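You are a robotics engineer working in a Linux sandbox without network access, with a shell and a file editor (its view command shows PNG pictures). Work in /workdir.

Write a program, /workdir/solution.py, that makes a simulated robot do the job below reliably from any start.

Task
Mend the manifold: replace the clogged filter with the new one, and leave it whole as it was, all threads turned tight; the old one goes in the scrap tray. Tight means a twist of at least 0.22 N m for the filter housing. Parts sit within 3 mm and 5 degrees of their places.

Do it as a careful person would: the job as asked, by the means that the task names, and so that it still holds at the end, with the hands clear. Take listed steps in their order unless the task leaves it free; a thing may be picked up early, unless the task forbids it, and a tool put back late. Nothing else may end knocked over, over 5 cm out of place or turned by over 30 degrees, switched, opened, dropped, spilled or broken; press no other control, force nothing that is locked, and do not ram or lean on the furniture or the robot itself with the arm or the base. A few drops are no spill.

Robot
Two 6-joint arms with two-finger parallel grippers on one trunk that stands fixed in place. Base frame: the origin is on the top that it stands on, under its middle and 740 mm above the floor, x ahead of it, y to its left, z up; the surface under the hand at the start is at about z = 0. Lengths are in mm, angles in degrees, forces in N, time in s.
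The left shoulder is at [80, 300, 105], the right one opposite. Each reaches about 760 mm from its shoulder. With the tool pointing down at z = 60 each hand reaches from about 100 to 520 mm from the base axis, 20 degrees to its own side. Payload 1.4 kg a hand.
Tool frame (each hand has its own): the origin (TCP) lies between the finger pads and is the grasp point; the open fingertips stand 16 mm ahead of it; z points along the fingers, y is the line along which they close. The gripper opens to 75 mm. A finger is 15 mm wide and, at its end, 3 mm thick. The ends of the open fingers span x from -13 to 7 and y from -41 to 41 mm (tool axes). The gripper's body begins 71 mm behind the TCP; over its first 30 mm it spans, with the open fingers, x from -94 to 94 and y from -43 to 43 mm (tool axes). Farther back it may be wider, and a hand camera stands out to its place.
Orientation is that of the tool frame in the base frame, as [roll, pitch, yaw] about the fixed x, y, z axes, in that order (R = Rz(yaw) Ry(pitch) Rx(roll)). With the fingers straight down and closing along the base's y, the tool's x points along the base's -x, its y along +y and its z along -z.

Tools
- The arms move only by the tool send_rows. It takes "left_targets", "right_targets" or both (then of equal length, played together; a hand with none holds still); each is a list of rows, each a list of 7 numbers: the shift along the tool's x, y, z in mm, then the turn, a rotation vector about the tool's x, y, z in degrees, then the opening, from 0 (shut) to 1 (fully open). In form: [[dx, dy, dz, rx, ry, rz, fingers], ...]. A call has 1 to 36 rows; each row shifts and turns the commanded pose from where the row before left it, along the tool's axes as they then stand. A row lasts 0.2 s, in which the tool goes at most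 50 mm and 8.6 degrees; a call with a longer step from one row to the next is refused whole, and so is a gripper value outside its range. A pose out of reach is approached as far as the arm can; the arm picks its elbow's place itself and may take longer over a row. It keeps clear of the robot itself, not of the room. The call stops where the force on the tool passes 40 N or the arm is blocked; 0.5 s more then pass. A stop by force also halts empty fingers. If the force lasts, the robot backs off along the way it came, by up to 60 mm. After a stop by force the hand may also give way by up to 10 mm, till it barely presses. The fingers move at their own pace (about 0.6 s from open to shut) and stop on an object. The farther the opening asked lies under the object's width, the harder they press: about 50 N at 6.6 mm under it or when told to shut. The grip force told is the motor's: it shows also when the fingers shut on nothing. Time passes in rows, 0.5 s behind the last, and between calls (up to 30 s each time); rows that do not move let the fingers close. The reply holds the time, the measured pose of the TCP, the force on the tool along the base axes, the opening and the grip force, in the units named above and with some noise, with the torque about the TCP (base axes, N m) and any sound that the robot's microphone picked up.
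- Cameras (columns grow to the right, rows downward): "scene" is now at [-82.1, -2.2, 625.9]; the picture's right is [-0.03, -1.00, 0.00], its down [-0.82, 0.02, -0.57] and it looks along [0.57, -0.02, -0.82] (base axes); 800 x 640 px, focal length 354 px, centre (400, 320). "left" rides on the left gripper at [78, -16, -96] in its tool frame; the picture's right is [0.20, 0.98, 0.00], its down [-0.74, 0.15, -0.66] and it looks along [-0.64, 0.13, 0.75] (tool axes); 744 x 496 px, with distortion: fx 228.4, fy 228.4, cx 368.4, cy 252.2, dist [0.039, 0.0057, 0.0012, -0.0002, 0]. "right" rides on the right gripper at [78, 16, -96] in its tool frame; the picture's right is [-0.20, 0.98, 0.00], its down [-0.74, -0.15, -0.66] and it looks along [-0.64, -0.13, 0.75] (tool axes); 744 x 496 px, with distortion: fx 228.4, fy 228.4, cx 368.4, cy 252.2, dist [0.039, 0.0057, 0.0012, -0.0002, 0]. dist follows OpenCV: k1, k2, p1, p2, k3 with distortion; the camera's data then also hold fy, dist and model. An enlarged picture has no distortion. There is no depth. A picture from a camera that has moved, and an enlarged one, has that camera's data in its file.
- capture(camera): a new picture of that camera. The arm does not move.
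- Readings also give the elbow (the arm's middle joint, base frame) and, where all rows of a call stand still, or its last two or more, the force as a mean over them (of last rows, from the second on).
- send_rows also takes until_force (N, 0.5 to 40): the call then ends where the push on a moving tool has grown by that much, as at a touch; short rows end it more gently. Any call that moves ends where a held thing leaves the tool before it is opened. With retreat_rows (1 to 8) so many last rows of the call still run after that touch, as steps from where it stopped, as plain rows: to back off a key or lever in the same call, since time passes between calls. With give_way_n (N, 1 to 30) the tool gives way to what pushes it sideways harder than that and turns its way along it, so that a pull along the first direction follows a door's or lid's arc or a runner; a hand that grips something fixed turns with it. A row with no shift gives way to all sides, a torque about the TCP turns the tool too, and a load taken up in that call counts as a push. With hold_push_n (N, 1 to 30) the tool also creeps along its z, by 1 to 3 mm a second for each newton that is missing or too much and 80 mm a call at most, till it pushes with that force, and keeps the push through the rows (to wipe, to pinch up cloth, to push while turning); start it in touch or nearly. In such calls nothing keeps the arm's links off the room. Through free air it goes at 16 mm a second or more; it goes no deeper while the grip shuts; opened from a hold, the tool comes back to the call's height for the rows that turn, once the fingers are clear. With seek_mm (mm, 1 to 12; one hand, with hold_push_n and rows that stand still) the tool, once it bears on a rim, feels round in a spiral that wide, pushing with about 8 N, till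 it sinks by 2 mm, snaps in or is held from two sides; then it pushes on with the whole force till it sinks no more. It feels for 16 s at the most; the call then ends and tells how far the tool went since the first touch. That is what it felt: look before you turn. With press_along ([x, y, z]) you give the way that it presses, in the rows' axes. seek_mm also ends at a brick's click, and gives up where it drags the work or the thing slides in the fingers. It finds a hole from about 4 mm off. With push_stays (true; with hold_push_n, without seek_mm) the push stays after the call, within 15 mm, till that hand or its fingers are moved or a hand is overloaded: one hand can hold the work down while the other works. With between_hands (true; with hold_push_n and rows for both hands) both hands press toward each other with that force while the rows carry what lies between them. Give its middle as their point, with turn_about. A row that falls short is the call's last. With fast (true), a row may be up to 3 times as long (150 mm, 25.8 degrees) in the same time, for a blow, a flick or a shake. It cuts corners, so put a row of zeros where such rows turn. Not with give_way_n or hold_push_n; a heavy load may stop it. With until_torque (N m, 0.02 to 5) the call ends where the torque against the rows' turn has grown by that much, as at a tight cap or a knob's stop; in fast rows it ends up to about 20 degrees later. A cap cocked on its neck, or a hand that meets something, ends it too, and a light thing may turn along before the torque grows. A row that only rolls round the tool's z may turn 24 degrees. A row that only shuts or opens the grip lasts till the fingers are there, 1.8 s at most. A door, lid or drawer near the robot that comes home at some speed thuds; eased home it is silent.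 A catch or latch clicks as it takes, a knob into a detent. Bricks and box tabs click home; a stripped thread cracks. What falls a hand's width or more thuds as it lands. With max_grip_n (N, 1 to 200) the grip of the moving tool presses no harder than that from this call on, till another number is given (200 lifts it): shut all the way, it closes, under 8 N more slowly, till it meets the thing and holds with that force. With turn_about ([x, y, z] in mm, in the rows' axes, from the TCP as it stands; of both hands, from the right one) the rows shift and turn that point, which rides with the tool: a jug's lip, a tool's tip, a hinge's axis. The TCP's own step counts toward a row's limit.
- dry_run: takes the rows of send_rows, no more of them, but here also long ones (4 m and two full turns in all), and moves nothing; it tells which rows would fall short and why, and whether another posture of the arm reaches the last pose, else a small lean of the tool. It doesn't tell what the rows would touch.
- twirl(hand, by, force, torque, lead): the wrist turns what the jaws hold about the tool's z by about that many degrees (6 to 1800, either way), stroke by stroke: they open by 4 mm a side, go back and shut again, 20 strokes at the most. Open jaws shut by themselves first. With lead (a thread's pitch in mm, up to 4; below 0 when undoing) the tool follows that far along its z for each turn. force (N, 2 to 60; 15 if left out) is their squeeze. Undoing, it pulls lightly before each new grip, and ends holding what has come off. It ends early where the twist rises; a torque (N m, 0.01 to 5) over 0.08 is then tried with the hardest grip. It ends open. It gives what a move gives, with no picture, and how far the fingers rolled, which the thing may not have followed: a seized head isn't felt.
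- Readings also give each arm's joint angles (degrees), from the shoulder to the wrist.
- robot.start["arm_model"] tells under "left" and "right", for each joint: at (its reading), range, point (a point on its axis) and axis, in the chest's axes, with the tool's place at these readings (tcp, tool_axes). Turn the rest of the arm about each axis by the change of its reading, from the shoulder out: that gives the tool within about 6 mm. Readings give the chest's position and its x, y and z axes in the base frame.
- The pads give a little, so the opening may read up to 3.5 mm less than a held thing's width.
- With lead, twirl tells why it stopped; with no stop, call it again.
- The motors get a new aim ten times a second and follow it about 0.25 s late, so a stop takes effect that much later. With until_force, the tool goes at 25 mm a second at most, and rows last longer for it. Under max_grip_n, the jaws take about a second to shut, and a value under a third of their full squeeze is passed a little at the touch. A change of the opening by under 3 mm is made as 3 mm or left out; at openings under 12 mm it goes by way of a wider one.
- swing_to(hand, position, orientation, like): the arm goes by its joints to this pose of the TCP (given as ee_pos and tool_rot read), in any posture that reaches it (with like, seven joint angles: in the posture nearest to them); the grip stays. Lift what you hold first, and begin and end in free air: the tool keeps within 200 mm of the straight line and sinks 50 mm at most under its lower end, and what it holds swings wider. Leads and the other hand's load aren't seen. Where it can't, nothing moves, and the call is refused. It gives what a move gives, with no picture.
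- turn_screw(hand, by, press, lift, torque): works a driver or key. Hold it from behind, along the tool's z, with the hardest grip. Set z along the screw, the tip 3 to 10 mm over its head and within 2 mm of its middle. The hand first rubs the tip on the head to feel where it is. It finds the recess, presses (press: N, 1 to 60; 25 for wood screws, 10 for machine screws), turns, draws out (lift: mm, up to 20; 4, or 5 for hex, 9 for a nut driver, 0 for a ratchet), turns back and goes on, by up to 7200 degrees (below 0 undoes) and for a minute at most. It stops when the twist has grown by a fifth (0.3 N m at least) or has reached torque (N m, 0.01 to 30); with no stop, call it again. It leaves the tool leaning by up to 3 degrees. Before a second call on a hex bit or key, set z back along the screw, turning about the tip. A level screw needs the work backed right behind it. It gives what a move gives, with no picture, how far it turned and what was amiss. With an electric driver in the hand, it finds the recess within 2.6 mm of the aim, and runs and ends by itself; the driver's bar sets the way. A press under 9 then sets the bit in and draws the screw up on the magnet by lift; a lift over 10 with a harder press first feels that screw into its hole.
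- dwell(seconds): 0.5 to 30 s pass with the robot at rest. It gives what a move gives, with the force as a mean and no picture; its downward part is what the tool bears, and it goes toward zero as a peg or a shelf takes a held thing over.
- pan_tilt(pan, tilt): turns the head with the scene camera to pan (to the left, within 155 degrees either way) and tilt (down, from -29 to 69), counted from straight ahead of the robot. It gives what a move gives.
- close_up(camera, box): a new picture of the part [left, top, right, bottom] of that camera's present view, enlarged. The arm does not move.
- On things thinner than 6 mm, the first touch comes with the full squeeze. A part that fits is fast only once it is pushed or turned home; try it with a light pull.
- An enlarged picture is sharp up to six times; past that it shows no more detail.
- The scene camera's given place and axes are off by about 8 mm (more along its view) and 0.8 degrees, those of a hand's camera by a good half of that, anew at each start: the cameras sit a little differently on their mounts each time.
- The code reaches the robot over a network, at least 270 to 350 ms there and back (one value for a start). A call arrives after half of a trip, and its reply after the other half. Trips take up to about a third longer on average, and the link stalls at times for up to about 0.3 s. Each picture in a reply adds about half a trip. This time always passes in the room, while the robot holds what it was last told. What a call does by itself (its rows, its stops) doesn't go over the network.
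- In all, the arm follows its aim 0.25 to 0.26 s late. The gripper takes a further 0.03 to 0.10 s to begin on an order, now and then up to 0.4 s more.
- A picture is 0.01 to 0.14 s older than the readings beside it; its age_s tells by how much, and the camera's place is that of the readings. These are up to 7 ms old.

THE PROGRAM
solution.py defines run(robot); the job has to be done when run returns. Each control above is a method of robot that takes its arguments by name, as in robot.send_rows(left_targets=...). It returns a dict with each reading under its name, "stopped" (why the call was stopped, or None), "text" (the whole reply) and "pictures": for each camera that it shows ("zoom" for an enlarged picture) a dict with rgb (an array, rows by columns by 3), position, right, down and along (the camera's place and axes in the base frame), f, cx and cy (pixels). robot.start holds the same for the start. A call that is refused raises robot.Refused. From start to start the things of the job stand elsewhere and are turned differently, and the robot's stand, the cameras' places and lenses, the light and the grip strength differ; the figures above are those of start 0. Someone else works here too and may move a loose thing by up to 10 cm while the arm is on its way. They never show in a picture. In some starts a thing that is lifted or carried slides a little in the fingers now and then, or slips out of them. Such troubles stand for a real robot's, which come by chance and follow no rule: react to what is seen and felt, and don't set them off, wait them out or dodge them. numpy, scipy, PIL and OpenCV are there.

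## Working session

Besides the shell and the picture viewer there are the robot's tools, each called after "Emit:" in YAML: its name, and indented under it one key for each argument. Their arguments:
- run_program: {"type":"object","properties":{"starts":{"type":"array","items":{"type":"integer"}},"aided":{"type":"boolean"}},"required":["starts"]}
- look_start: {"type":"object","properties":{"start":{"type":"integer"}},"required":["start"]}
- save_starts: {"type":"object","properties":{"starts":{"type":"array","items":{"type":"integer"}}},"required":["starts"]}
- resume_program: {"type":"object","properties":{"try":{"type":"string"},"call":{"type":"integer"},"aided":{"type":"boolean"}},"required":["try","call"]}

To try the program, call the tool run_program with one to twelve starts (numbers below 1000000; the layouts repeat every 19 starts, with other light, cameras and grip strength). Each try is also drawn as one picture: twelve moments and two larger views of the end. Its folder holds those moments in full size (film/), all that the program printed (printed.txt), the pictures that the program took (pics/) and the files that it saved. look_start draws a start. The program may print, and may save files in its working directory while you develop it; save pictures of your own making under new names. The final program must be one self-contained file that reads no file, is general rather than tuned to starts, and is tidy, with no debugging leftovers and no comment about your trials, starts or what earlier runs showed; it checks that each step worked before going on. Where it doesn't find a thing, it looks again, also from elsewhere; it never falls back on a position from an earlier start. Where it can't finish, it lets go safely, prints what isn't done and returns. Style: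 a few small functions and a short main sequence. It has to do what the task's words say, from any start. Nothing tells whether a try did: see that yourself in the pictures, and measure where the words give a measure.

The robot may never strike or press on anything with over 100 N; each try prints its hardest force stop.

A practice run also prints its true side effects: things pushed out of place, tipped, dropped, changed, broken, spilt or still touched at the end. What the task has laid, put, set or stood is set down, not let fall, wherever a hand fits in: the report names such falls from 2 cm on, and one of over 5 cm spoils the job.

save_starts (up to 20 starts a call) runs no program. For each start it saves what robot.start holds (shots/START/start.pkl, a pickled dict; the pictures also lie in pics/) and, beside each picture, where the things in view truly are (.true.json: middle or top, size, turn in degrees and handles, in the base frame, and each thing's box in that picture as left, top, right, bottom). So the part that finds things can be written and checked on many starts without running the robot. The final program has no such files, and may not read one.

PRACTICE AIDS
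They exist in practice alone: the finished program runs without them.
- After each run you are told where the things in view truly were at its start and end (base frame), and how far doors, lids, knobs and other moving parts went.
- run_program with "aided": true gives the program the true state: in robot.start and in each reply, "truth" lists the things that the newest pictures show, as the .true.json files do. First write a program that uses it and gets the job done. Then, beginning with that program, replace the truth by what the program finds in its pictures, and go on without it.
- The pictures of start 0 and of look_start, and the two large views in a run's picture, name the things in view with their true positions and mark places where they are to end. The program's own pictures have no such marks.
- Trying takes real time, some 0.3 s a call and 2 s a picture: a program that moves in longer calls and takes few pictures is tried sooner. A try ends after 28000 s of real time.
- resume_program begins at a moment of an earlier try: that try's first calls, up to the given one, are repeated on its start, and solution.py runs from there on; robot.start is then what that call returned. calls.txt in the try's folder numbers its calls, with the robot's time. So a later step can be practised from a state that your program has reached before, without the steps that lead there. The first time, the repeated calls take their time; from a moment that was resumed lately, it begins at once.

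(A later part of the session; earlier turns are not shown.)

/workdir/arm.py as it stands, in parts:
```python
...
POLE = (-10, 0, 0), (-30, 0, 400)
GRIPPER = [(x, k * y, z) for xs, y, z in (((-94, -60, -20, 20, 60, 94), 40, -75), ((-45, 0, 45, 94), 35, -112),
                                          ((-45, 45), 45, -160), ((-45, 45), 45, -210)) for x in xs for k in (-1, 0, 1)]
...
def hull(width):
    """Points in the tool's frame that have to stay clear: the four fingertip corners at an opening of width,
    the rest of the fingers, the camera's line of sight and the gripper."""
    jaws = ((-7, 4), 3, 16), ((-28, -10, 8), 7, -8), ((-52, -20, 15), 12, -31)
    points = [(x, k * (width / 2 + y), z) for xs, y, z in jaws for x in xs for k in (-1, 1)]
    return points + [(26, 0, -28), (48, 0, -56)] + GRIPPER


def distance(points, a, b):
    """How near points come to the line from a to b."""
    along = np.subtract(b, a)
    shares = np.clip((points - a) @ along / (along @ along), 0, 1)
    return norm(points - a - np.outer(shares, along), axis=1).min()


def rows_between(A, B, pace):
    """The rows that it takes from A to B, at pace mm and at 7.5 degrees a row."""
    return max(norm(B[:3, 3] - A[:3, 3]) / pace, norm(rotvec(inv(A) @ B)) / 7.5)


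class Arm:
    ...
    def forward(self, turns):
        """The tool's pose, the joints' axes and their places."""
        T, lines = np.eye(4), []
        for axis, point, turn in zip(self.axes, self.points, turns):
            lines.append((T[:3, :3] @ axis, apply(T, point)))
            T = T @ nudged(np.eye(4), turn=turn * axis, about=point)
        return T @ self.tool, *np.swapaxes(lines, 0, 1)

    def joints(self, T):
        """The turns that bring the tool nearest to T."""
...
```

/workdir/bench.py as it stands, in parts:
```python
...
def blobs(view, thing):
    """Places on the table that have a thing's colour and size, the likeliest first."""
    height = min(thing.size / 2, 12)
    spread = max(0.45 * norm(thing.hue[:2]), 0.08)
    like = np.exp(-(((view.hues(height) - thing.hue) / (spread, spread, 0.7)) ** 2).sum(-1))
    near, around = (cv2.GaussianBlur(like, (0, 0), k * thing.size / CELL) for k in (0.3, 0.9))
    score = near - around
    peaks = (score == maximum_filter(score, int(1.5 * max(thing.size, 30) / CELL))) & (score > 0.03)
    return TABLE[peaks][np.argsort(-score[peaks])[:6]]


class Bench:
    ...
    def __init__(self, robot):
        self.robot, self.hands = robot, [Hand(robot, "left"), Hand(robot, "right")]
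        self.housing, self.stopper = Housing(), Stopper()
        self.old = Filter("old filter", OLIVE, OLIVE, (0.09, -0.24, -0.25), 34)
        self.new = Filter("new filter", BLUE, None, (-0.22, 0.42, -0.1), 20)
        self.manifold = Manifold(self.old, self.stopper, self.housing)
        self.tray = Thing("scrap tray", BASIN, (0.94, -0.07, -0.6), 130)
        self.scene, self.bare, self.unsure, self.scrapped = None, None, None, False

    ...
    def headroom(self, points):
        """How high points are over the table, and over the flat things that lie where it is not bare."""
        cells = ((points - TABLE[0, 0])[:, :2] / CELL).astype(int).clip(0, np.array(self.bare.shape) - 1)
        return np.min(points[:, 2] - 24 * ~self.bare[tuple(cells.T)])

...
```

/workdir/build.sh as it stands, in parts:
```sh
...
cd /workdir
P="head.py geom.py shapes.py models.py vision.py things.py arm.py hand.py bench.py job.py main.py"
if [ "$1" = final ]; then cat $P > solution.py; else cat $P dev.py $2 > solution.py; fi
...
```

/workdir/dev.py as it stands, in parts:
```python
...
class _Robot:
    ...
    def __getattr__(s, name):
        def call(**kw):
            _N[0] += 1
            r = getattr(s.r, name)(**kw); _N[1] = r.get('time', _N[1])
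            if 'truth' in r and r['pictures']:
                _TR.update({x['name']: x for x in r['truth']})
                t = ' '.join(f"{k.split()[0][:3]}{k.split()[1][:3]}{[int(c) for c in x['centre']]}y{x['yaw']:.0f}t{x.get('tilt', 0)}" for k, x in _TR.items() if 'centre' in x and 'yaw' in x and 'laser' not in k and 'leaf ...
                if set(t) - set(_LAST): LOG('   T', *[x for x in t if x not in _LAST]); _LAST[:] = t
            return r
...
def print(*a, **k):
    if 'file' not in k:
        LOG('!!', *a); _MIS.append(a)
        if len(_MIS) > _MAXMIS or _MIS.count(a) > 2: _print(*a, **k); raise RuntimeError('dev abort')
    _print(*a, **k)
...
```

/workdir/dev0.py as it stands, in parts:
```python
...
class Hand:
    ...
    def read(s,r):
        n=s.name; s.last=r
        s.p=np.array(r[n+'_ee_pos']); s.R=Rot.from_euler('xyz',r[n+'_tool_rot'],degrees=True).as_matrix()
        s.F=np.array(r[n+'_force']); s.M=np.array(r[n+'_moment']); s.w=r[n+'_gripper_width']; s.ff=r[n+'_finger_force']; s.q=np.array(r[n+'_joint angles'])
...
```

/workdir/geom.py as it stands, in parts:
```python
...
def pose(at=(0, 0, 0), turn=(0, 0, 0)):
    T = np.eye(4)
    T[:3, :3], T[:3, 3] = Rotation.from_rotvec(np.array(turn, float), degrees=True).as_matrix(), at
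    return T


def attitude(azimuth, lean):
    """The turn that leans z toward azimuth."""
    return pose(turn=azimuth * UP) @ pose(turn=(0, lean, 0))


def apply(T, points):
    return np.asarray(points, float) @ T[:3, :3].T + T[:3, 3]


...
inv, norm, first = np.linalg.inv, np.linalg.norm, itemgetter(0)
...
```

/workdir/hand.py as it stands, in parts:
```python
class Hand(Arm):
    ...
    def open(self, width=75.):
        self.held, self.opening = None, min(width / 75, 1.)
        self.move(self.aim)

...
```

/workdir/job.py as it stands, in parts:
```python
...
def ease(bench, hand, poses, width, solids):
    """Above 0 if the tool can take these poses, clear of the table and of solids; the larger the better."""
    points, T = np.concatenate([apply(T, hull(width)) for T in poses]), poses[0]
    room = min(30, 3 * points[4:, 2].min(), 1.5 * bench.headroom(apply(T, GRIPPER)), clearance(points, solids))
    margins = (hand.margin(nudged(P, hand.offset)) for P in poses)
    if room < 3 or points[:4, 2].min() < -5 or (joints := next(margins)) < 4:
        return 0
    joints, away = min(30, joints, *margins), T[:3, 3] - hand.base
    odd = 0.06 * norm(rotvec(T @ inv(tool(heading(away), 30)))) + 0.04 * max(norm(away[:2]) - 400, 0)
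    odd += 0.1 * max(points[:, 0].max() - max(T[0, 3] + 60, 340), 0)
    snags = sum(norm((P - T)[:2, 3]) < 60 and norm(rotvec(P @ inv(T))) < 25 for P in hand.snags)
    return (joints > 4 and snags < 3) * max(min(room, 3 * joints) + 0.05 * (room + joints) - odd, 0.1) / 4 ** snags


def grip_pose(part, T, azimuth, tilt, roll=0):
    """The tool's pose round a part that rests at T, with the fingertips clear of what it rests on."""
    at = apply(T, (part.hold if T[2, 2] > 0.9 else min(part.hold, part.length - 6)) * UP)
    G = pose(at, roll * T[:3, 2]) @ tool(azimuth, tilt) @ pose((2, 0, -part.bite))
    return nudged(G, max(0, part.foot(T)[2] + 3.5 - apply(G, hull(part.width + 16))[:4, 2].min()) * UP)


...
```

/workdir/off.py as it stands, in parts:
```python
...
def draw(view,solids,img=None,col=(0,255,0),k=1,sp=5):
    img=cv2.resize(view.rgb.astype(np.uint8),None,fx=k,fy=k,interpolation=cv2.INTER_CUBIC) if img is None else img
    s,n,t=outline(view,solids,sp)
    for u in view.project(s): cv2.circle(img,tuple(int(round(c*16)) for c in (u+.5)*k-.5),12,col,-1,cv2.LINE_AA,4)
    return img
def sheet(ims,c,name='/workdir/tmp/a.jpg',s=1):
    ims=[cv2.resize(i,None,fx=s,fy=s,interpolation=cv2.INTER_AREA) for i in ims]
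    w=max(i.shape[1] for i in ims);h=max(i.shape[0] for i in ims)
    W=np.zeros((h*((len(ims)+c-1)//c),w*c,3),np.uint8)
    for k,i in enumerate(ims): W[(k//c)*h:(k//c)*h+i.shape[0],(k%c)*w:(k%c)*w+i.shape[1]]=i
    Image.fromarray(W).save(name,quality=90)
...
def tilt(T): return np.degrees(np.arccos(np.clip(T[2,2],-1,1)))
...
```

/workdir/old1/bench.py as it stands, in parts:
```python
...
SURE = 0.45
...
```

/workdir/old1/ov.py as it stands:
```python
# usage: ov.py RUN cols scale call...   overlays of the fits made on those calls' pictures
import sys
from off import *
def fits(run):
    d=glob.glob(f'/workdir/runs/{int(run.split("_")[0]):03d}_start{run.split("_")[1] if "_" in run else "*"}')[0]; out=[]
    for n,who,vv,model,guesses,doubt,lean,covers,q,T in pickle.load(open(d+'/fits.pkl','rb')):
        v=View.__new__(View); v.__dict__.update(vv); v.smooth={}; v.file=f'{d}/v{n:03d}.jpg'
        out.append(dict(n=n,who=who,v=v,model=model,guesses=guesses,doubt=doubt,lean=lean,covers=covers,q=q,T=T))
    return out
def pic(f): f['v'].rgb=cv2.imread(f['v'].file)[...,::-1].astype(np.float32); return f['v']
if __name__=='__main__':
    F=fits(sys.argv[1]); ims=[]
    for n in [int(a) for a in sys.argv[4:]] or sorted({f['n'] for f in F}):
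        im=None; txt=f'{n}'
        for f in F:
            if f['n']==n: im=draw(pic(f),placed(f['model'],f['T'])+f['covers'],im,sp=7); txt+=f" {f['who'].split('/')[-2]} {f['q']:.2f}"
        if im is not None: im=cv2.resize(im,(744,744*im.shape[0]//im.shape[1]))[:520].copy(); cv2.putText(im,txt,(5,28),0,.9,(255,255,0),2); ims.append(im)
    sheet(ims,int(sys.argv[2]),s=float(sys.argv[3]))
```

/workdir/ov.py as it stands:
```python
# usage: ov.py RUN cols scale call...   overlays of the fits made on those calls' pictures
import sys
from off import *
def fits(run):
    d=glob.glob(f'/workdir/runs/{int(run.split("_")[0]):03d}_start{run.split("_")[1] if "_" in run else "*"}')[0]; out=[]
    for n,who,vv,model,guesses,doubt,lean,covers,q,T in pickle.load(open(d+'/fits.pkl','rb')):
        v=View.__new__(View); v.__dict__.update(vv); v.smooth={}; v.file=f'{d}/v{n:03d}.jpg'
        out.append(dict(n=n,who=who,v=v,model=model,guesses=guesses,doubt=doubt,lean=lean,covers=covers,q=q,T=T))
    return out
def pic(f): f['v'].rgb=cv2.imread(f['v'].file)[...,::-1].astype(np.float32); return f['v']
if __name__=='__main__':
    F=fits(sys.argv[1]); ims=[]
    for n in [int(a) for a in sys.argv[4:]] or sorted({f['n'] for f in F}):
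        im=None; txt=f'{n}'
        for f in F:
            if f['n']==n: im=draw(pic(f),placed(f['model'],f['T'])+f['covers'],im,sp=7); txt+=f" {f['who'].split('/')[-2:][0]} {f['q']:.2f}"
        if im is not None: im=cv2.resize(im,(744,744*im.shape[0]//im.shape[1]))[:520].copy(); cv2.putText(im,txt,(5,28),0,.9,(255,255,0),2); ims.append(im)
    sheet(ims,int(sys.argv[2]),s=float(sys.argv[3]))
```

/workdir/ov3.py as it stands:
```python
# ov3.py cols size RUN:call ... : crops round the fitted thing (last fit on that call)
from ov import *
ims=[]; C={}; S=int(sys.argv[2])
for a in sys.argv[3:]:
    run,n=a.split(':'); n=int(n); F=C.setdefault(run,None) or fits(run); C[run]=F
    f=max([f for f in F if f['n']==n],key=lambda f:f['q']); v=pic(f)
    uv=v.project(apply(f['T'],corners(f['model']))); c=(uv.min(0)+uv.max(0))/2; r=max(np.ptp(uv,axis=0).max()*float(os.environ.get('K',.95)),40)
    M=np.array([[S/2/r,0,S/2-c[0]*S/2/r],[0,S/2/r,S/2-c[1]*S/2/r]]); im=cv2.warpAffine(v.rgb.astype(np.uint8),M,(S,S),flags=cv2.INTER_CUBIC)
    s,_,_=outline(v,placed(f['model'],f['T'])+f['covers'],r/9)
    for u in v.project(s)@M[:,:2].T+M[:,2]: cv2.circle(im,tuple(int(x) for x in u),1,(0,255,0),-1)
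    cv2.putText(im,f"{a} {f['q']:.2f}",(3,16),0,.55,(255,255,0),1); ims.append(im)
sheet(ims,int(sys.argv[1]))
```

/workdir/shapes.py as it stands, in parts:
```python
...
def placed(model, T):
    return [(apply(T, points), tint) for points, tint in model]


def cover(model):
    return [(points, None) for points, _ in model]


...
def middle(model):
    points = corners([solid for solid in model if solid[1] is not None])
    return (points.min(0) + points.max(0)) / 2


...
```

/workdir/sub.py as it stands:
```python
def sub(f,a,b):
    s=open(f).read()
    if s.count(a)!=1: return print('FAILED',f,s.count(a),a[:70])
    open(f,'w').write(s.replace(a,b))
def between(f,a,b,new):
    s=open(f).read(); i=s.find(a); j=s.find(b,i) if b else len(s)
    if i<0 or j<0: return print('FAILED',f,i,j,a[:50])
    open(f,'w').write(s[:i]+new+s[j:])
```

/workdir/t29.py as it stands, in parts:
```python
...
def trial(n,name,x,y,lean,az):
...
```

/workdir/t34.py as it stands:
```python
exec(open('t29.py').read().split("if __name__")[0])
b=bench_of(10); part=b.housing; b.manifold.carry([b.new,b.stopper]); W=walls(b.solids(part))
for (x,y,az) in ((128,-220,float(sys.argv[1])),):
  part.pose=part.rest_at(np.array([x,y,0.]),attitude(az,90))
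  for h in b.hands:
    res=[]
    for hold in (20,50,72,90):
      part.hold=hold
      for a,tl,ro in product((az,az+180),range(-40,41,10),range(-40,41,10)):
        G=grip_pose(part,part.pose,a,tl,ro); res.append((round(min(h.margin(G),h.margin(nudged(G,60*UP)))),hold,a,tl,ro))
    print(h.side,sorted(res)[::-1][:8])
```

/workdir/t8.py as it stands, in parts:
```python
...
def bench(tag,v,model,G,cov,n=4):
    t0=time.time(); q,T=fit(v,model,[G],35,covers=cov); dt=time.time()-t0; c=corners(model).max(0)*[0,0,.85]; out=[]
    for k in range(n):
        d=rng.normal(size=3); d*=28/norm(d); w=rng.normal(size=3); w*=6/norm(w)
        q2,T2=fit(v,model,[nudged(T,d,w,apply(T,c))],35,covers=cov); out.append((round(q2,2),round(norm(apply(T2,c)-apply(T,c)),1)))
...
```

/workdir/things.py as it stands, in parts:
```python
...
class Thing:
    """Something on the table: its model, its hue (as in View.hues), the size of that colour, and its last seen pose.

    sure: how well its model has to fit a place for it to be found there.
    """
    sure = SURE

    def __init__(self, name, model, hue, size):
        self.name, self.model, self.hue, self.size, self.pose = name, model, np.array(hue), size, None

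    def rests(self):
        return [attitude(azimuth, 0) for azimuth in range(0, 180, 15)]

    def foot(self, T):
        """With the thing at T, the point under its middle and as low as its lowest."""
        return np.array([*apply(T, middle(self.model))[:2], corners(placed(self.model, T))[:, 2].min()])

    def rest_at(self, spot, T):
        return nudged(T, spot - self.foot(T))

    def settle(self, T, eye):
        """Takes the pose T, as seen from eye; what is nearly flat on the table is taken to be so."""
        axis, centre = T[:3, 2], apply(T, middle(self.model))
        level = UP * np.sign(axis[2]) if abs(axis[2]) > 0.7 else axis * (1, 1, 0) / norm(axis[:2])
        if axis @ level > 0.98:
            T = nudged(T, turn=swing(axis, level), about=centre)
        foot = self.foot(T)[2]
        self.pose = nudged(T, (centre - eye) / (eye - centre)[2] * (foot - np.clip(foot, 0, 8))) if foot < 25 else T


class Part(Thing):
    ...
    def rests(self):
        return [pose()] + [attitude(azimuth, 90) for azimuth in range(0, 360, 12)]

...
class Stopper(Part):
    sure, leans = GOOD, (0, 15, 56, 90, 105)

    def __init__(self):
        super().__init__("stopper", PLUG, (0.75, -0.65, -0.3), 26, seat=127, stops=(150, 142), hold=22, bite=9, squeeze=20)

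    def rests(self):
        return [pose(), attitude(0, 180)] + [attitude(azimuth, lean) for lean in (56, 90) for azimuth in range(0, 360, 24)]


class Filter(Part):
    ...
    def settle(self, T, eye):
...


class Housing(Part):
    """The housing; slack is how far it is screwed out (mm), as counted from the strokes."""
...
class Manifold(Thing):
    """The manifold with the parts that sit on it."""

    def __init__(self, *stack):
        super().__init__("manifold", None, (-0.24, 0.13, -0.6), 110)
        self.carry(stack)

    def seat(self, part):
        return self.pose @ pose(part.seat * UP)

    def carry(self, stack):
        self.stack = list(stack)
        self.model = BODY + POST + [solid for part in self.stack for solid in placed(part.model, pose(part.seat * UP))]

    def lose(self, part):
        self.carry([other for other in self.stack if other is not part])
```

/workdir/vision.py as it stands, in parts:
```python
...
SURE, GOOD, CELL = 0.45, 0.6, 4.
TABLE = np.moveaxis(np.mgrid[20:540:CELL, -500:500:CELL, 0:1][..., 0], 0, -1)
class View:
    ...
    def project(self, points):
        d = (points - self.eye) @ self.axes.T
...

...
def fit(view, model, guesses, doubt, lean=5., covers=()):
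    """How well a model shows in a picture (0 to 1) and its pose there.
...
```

```bash
cd /workdir && python3 t34.py -64; python3 ov3.py 4 300 33_124:337 31_48:343 33_119:377 33_119:376
```

```text
left [(0, 20, -64.0, 30, -30), (0, 20, -64.0, 30, -40), (0, 20, -64.0, 20, -40), (-1, 20, -64.0, 40, -20), (-1, 20, -64.0, 40, -30), (-1, 20, -64.0, 40, -40), (-1, 20, -64.0, 10, -40), (-2, 20, -64.0, 20, -30)]
right [(3, 20, 116.0, 0, -20), (3, 20, 116.0, -10, -20), (3, 20, 116.0, -20, -10), (3, 20, 116.0, -30, -10), (2, 20, 116.0, 10, -20), (2, 20, 116.0, -20, -20), (1, 20, 116.0, 20, -30), (1, 20, 116.0, 10, -30)]
```

View /workdir/tmp/a.jpg

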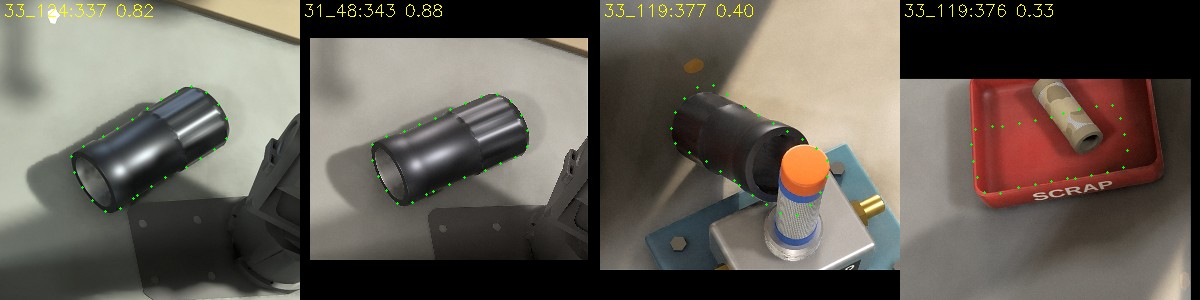

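```bash
cd /workdir && cat >> t34.py <<'E'
h=b.hands[0]
def parts(self,T):
    turns, points = self.joints(T), apply(T, hull(75))
    now, _, (_, shoulder, elbow, wrist, *_) = self.forward(turns)
    links = ((self.base, shoulder, 60), (shoulder, elbow, 50), (*POLE, 55), (*self.other_arm, 90))
    return turns.round(), np.abs(self.limits - turns).min(0).round(), [round(distance(points, a, b) - thick) for a, b, thick in links], round(norm(elbow - shoulder) + norm(wrist - elbow) - norm(wrist - shoulder)), rows_between(now, T, 10).round(2)
print(h.other_arm)
for hold in (20,50,72):
  part.hold=hold
  for tl in (30,38): G=grip_pose(part,part.pose,-64,tl,0); print(hold,tl,G[:3,3],*parts(h,G)); 
E
python3 t34.py -64 | tail -8
```

```text
[[  76.5  -311.45  105.  ]
 [   2.7  -259.79  353.22]]
20 30 [ 113.21 -189.68   23.8 ] [ 85.  10.   9. -47.  11.  19.] [87. 83. 58. 55. 77. 99.] [271, 168, 30, -25] 93 0.01
20 38 [ 113.28 -189.82   23.57] [ 86.   5.  21. -61.  14.  18.] [ 86.  88.  47.  69.  74. 100.] [248, 185, 9, -15] 126 0.03
50 30 [ 126.36 -216.65   23.8 ] [ 84.  16.  -2. -43.  11.  17.] [ 89.  76.  53.  51.  78. 100.] [299, 162, 60, -38] 67 0.0
50 38 [ 126.43 -216.79   23.57] [ 85.  10.  11. -58.  14.  17.] [ 88.  82.  56.  66.  75. 101.] [275, 186, 39, -32] 100 0.02
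72 30 [ 136.01 -236.42   23.8 ] [ 83.  22. -11. -39.  10.  17.] [ 89.  71.  44.  47.  78. 101.] [319, 155, 82, -42] 48 0.0
72 38 [ 136.08 -236.56   23.57] [ 84.  15.   4. -55.  13.  16.] [ 89.  78.  59.  63.  76. 102.] [296, 182, 61, -41] 80 0.02
```

```bash
cd /workdir && cat ov.py | head -20; for n in mani tray filter housing stopper; do echo -n "$n: "; cat runs/032_start*/log.txt | grep "fit survey/find $n" | sed -E 's/.*q=([0-9.]+).*/\1/' | sort -n | awk '{a[NR]=$1} END{for(i=1;i<=8;i++) printf "%s ",a[i]; print "... med",a[int(NR/2)],"n",NR}'; done; grep -h "fit survey/find filter q=0.[0-6]" runs/032_start*/log.txt | cut -c1-110 | head -20
```

```text
# usage: ov.py RUN cols scale call...   overlays of the fits made on those calls' pictures
import sys
from off import *
def fits(run):
    d=glob.glob(f'/workdir/runs/{int(run.split("_")[0]):03d}_start{run.split("_")[1] if "_" in run else "*"}')[0]; out=[]
    for n,who,vv,model,guesses,doubt,lean,covers,q,T in pickle.load(open(d+'/fits.pkl','rb')):
        v=View.__new__(View); v.__dict__.update(vv); v.smooth={}; v.file=f'{d}/v{n:03d}.jpg'
        out.append(dict(n=n,who=who,v=v,model=model,guesses=guesses,doubt=doubt,lean=lean,covers=covers,q=q,T=T))
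    return out
def pic(f): f['v'].rgb=cv2.imread(f['v'].file)[...,::-1].astype(np.float32); return f['v']
if __name__=='__main__':
    F=fits(sys.argv[1]); ims=[]
    for n in [int(a) for a in sys.argv[4:]] or sorted({f['n'] for f in F}):
        im=None; txt=f'{n}'
        for f in F:
            if f['n']==n: im=draw(pic(f),placed(f['model'],f['T'])+f['covers'],im,sp=7); txt+=f" {f['who'].split('/')[-2:][0]} {f['q']:.2f}"
        if im is not None: im=cv2.resize(im,(744,744*im.shape[0]//im.shape[1]))[:520].copy(); cv2.putText(im,txt,(5,28),0,.9,(255,255,0),2); ims.append(im)
    sheet(ims,int(sys.argv[2]),s=float(sys.argv[3]))
mani: 0.22 0.24 0.26 0.27 0.27 0.28 0.33 0.61 ... med 0.75 n 111
tray: 0.82 0.82 0.82 0.83 0.83 0.83 0.83 0.83 ... med 0.87 n 104
filter: 0.36 0.55 0.55 0.57 0.58 0.59 0.67 0.67 ... med 0.96 n 71
housing: 0.76 0.77 0.77 0.78 0.78 0.80 0.81 0.82 ... med 0.87 n 66
stopper: 0.81 0.81 0.81 0.82 0.82 0.82 0.82 0.82 ... med 0.83 n 42
[210 425.6]    fit survey/find filter q=0.57 d=42 [279.3 146.4  13.3] moved [  2.7  -1.  -19. ] axis [-48.9 -2
[205 387.3]    fit survey/find filter q=0.59 d=42 [374.2 250.3  15.4] moved [ -4.1   6.3 -14.7] axis [-24.6 -4
[195 380.8]    fit survey/find filter q=0.67 d=42 [375.1 203.7  29.4] moved [ -2.8 -14.5  -8.9] axis [-14.9  5
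[203 374.1]    fit survey/find filter q=0.67 d=42 [330.3 276.1   8.5] moved [ -2.7  14.2 -22.4] axis [-17.6 -5
[200 391.7]    fit survey/find filter q=0.55 d=42 [344.9 255.9  15.7] moved [  4.1  -3.3 -15.8] axis [-6.6 55.
[201 359.8]    fit survey/find filter q=0.55 d=42 [324.3 234.3  15.5] moved [ -3.6  -9.1 -20.9] axis [-16.2  4
[199 390.9]    fit survey/find filter q=0.58 d=42 [232.  235.4  14.4] moved [ -5.6  -1.7 -18.9] axis [-6.6 49.
[211 391.6]    fit survey/find filter q=0.36 d=42 [234.3 233.9  33.9] moved [-9.1 -8.2  1.6] axis [-4.1 51.8 2
```

```bash
cd /workdir && cat > t35.py <<'E'
from ov import *
import time
ims=[]
for run,n,part in (('33_119',377,Housing()),('31_45',262,Stopper()),('31_45',310,Stopper())):
    F=fits(run); f=[x for x in F if x['n']==n][0]; v=pic(f); m=[x for x in F if x['n']<n and len(x['model'])>9 and 'find' in x['who']][-1]
    M=Thing('m',m['model'],(0,0,0),1); M.settle(m['T'],m['v'].eye); cov=placed(cover(M.model),M.pose)
    spot=part.foot(f['guesses'][0])*[1,1,0]
    for name,rests,c in (('plain',part.rests(),[]),('covers',part.rests(),cov),('leans',[pose()]+[attitude(a,l) for l in (60,90,120) for a in range(0,360,15)],cov)):
        t=time.time(); q,T=fit(v,part.model,[part.rest_at(spot,r) for r in rests],42,10,c); print(run,name,round(q,2),apply(T,middle(part.model)),round(tilt(T)),round(time.time()-t,1))
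        u=v.project(apply(T,middle(part.model))).astype(int); im=draw(v,placed(part.model,T)+c,sp=7); ims.append(im)
sheet(ims,3,s=.45)
E
python3 t35.py
```

```text
33_119 plain 0.43 [221.07 -24.6   16.94] 104 6.7
33_119 covers 0.45 [224.73 -24.97  10.07] 96 10.0
33_119 leans 0.87 [217.65 -16.76  35.39] 127 8.5
31_45 plain 0.44 [264.67  32.54   9.26] 58 5.4
31_45 covers 0.57 [265.63  33.45   6.02] 88 4.5
31_45 leans 0.55 [264.48  33.41   7.9 ] 88 10.2
31_45 plain 0.43 [268.65  33.06   1.66] 55 5.8
31_45 covers 0.59 [265.03  32.26   8.36] 82 4.5
31_45 leans 0.56 [265.95  33.46   5.67] 88 9.9
```

View /workdir/tmp/a.jpg

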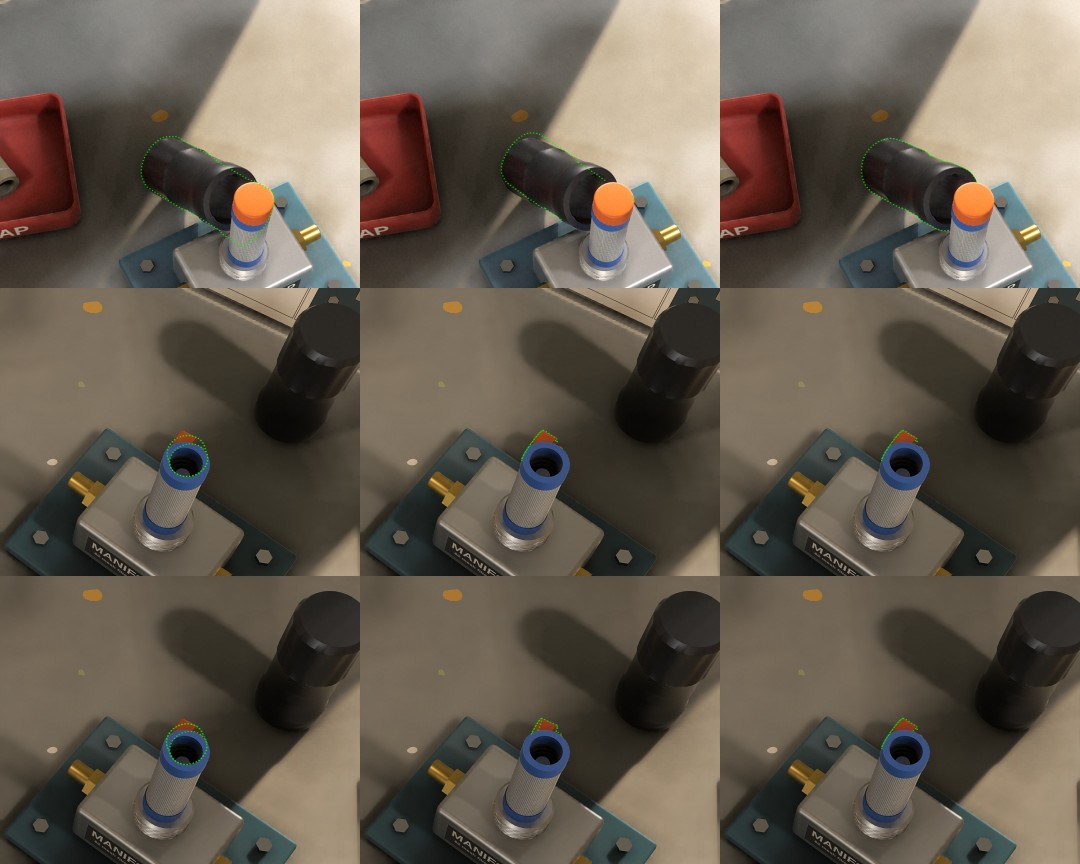

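```bash
cd /workdir && sed -i "s/for name,rests,c in (.*/for name,rests,c in (('leans',[pose()]+[attitude(a,l) for l in (60,90,120) for a in range(0,360,15)],[]),('l2',[pose()]+[attitude(a,l) for l in (60,90,120) for a in range(0,360,20)],[])):/; s/,('31_45',262,Stopper()),('31_45',310,Stopper()))/,)/" t35.py && python3 t35.py
```

```text
33_119 leans 0.53 [215.28 -20.45  35.14] 120 15.9
33_119 l2 0.72 [217.58 -16.78  35.48] 127 4.0
```

```bash
cd /workdir && cat > ed.py <<'E'
from sub import *
sub('things.py','''    sure = SURE
''','''    sure = GOOD
''')
sub('things.py','    sure, leans = GOOD, (0, 15, 56, 90, 105)\n','    leans = 0, 20, 45, 90, 105\n')
sub('things.py','''    """The manifold with the parts that sit on it."""
''','''    """The manifold with the parts that sit on it."""
    sure = SURE
''')
sub('things.py','''        return [pose()] + [attitude(azimuth, 90) for azimuth in range(0, 360, 12)]''','''        return [pose()] + [attitude(azimuth, lean) for lean, step in ((90, 12), (60, 24), (120, 24))
                           for azimuth in range(0, 360, step)]''')
sub('bench.py','''        self.manifold = Manifold(''','''        self.old.sure = SURE
        self.manifold = Manifold(''')
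sub('bench.py','& (score > 0.03)','& (score > 0.03) & (TABLE[..., 0] > 70)')
sub('job.py','1.5 * bench.headroom(apply(T, GRIPPER))','2 * bench.headroom(apply(T, GRIPPER)) - 24')
sub('dev.py'," and 'leaf' not in k and 'board' not in k","")
sub('dev.py',"k.split()[1][:3]","k.split()[-1][:3]")
E
python3 ed.py; python3 t18.py 8 16 | grep -v travel | grep -E "layout|new" | cut -c1-120; cat > t30.py <<'E'
exec(open('t29.py').read().split("if __name__")[0])
cs=((0,'stopper',396,-402,180,0),(0,'stopper',323,-127,90,75),(4,'stopper',360,-50,180,0),(7,'stopper',386,20,56,131),(7,'stopper',269,32,90,88),(5,'new',330,-50,90,20),(10,'housing',300,-200,90,10),(3,'housing',200,150,90,60))
for c in cs[int(sys.argv[1])::2]: trial(*c)
E
(python3 t30.py 0 > tmp/o1.txt 2>&1 & python3 t30.py 1 > tmp/o2.txt 2>&1; wait); cat tmp/o1.txt tmp/o2.txt | grep -v travel | sed -E 's/ short 0//; s/ +/ /g; s/\. / /g; s/\.\]/]/g; s/ (stopper|housing|new filter)//' | awk '/^case/{printf "\n%s",$0;next}{printf " |%s",$0}'
```

```text
layout 8 [188. -11.]
   take new filter r [ 443 -248  20.] az-12 t15 m35 short 0
   down new filter [ 368. -443.   14.] lean 90 [ 326 -474  20.] az-111 t15 m7
   take new filter r [ 322 -477  20.] az70 t38 m19 short 0
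   down new filter [248. 112.   0.] lean 0 [241 112 58.] az-66 t52 m19
   take new filter l [244 112 59.] az46 t30 m11 short 0
   on   new filter [186 -7 125.] az4 t30 m31
layout 16 [273.  22.]
   take new filter r [ 390 -218  20.] az-6 t15 m30 short 0
   down new filter [ 365. -416.   14.] lean 90 [ 327 -452  20.] az-106 t15 m11
   take new filter r [ 324 -456  20.] az75 t38 m21 short 0
   down new filter [ 340. -440.    0.] lean 0 [ 334 -444  58.] az60 t52 m15
   take new filter r [ 336 -438  59.] az-3 t30 m13 short 0
   on   new filter [271 18 125.] az-1 t30 m32

case 0 396 -402 180 0 | take r [ 389 -404 19] az38 t38 m12 | down [186 82 18] lean 105 [190 81 24] az-83 t37 m13 | take r [206 76 25] az75 t33 m8 | down [192 81 2] lean 20 [189 83 26] az-83 t40 m13 | take r [194 74 29] az-0 t30 m29 | on [256 -98 156] az2 t30 m29
case 4 360 -50 180 0 | take r [355 -55 19] az0 t38 m14 | down [ 342 -124 18] lean 105 [ 339 -121 24] az91 t37 m25 | take r [ 333 -112 23] az-91 t15 m32 | down [ 330 -120 5] lean 45 [ 333 -118 22] az-2 t30 m11 | take l [ 342 -111 25] az-60 t19 m16 | down [ 220 -108 0] lean 0 [ 214 -109 24] az73 t41 m20 | take l [ 216 -103 29] az19 t30 m28 | on [266 39 156] az4 t30 m38
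case 7 269 32 90 88 | take l [271 44 24] az-60 t40 m23 | down [313 19 2] lean 20 [315 22 27] az-61 t32 m16 | take r [309 7 21] az21 t30 m28 | down [312 16 0] lean 0 [313 14 24] az73 t26 m27 | take l [310 22 29] az-22 t30 m24 | on [184 36 156] az1 t30 m30
case 10 300 -200 90 10 | take r [ 318 -197 24] az-12 t15 m16 | down [137 -21 25] lean 90 [184 -73 24] az-109 t15 m8 | take r [184 -74 26] az71 t38 m9 | down [192 88 0] lean 0 [192 87 70] az1 t52 m11 | take r [191 86 71] az-1 t30 m35 | on [314 22 123] az-4 t30 m40
case 0 323 -127 90 75 | take r [ 325 -127 26] az86 t21 m31 | down [ 348 -465 13] lean 90 [ 341 -473 26] az-104 t15 m13 | take r [ 334 -478 22] az77 t38 m27 | down [170 9 2] lean 20 [169 8 23] az-23 t32 m11 | take l [176 17 23] az-64 t30 m14 | down [324 40 0] lean 0 [318 41 22] az37 t26 m28 | take l [318 40 29] az45 t30 m28 | on [257 -87 156] az-1 t30 m27
case 7 386 20 56 131 | take l [379 28 21] az-9 t30 m34 | down [312 16 0] lean 0 [313 18 24] az-60 t26 m13 | take l [310 22 29] az-22 t30 m24 | on [184 36 156] az1 t30 m30
case 5 new 330 -50 90 20 | take r [347 -44 20] az-22 t15 m34 | down [317 -39 14] lean 90 [333 -89 20] az-110 t15 m8 | take r [335 -93 20] az71 t38 m26 | down [328 -72 0] lean 0 [328 -79 58] az48 t52 m14 | take r [325 -75 59] az-0 t30 m21 | on [153 -68 125] az4 t30 m17
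case 3 200 150 90 60 | take l [211 169 25] az101 t15 m10 | down [388 419 25] lean 90 [320 449 25] az126 t15 m23 | take l [320 449 24] az-54 t30 m15 | down [172 28 0] lean 0 [171 27 74] az-64 t60 m14 | take r [171 26 71] az-1 t30 m23 | on [325 -28 123] az2 t30 m31
```

```bash
cd /workdir && ls && cat build.sh && wc -l *.py | tail -40
```

```text
__pycache__
arm.py
bench.py
build.sh
data
dev.py
dev0.py
e1.py
e10.py
e11.py
e2.py
e3.py
e4.py
e5.py
e6.py
e7.py
e8.py
e9.py
ed.py
geom.py
hand.py
head.py
inj.py
job.py
kin.py
lg.sh
main.py
mis.sh
models.py
mont.py
off.py
old1
old2
old3
ov.py
ov2.py
ov3.py
pics
plot.py
res.sh
runs
shapes.py
shots
show_truth.py
solution.py
start0
sub.py
sum18.sh
sum25.py
t1.py
t10.py
t11.py
t12.py
t13.py
t14.py
t15.py
t16.py
t17.py
t18.py
t19.py
t2.py
t20.py
t21.py
t22.py
t23.py
t24.py
t25.py
t26.py
t27.py
t28.py
t29.py
t3.py
t30.py
t31.py
t32.py
t33.py
t34.py
t35.py
t4.py
t5.py
t6.py
t7.py
t8.py
t9.py
things.py
tm.py
tmp
vision.py
#!/bin/bash
cd /workdir
P="head.py geom.py shapes.py models.py vision.py things.py arm.py hand.py bench.py job.py main.py"
if [ "$1" = final ]; then cat $P > solution.py; else cat $P dev.py $2 > solution.py; fi
python3 -m py_compile solution.py && wc -l solution.py
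     5 sum25.py
    30 t1.py
    21 t10.py
    20 t11.py
    25 t12.py
     7 t13.py
    33 t14.py
    33 t15.py
    23 t16.py
    15 t17.py
    44 t18.py
    19 t19.py
     6 t2.py
    12 t20.py
     9 t21.py
    13 t22.py
    18 t23.py
    24 t24.py
    38 t25.py
     8 t26.py
    14 t27.py
    20 t28.py
    28 t29.py
    32 t3.py
     3 t30.py
    11 t31.py
     7 t32.py
    14 t33.py
    21 t34.py
    11 t35.py
    21 t4.py
    24 t5.py
    36 t6.py
    12 t7.py
    20 t8.py
    17 t9.py
   119 things.py
     7 tm.py
   179 vision.py
  3854 total
```

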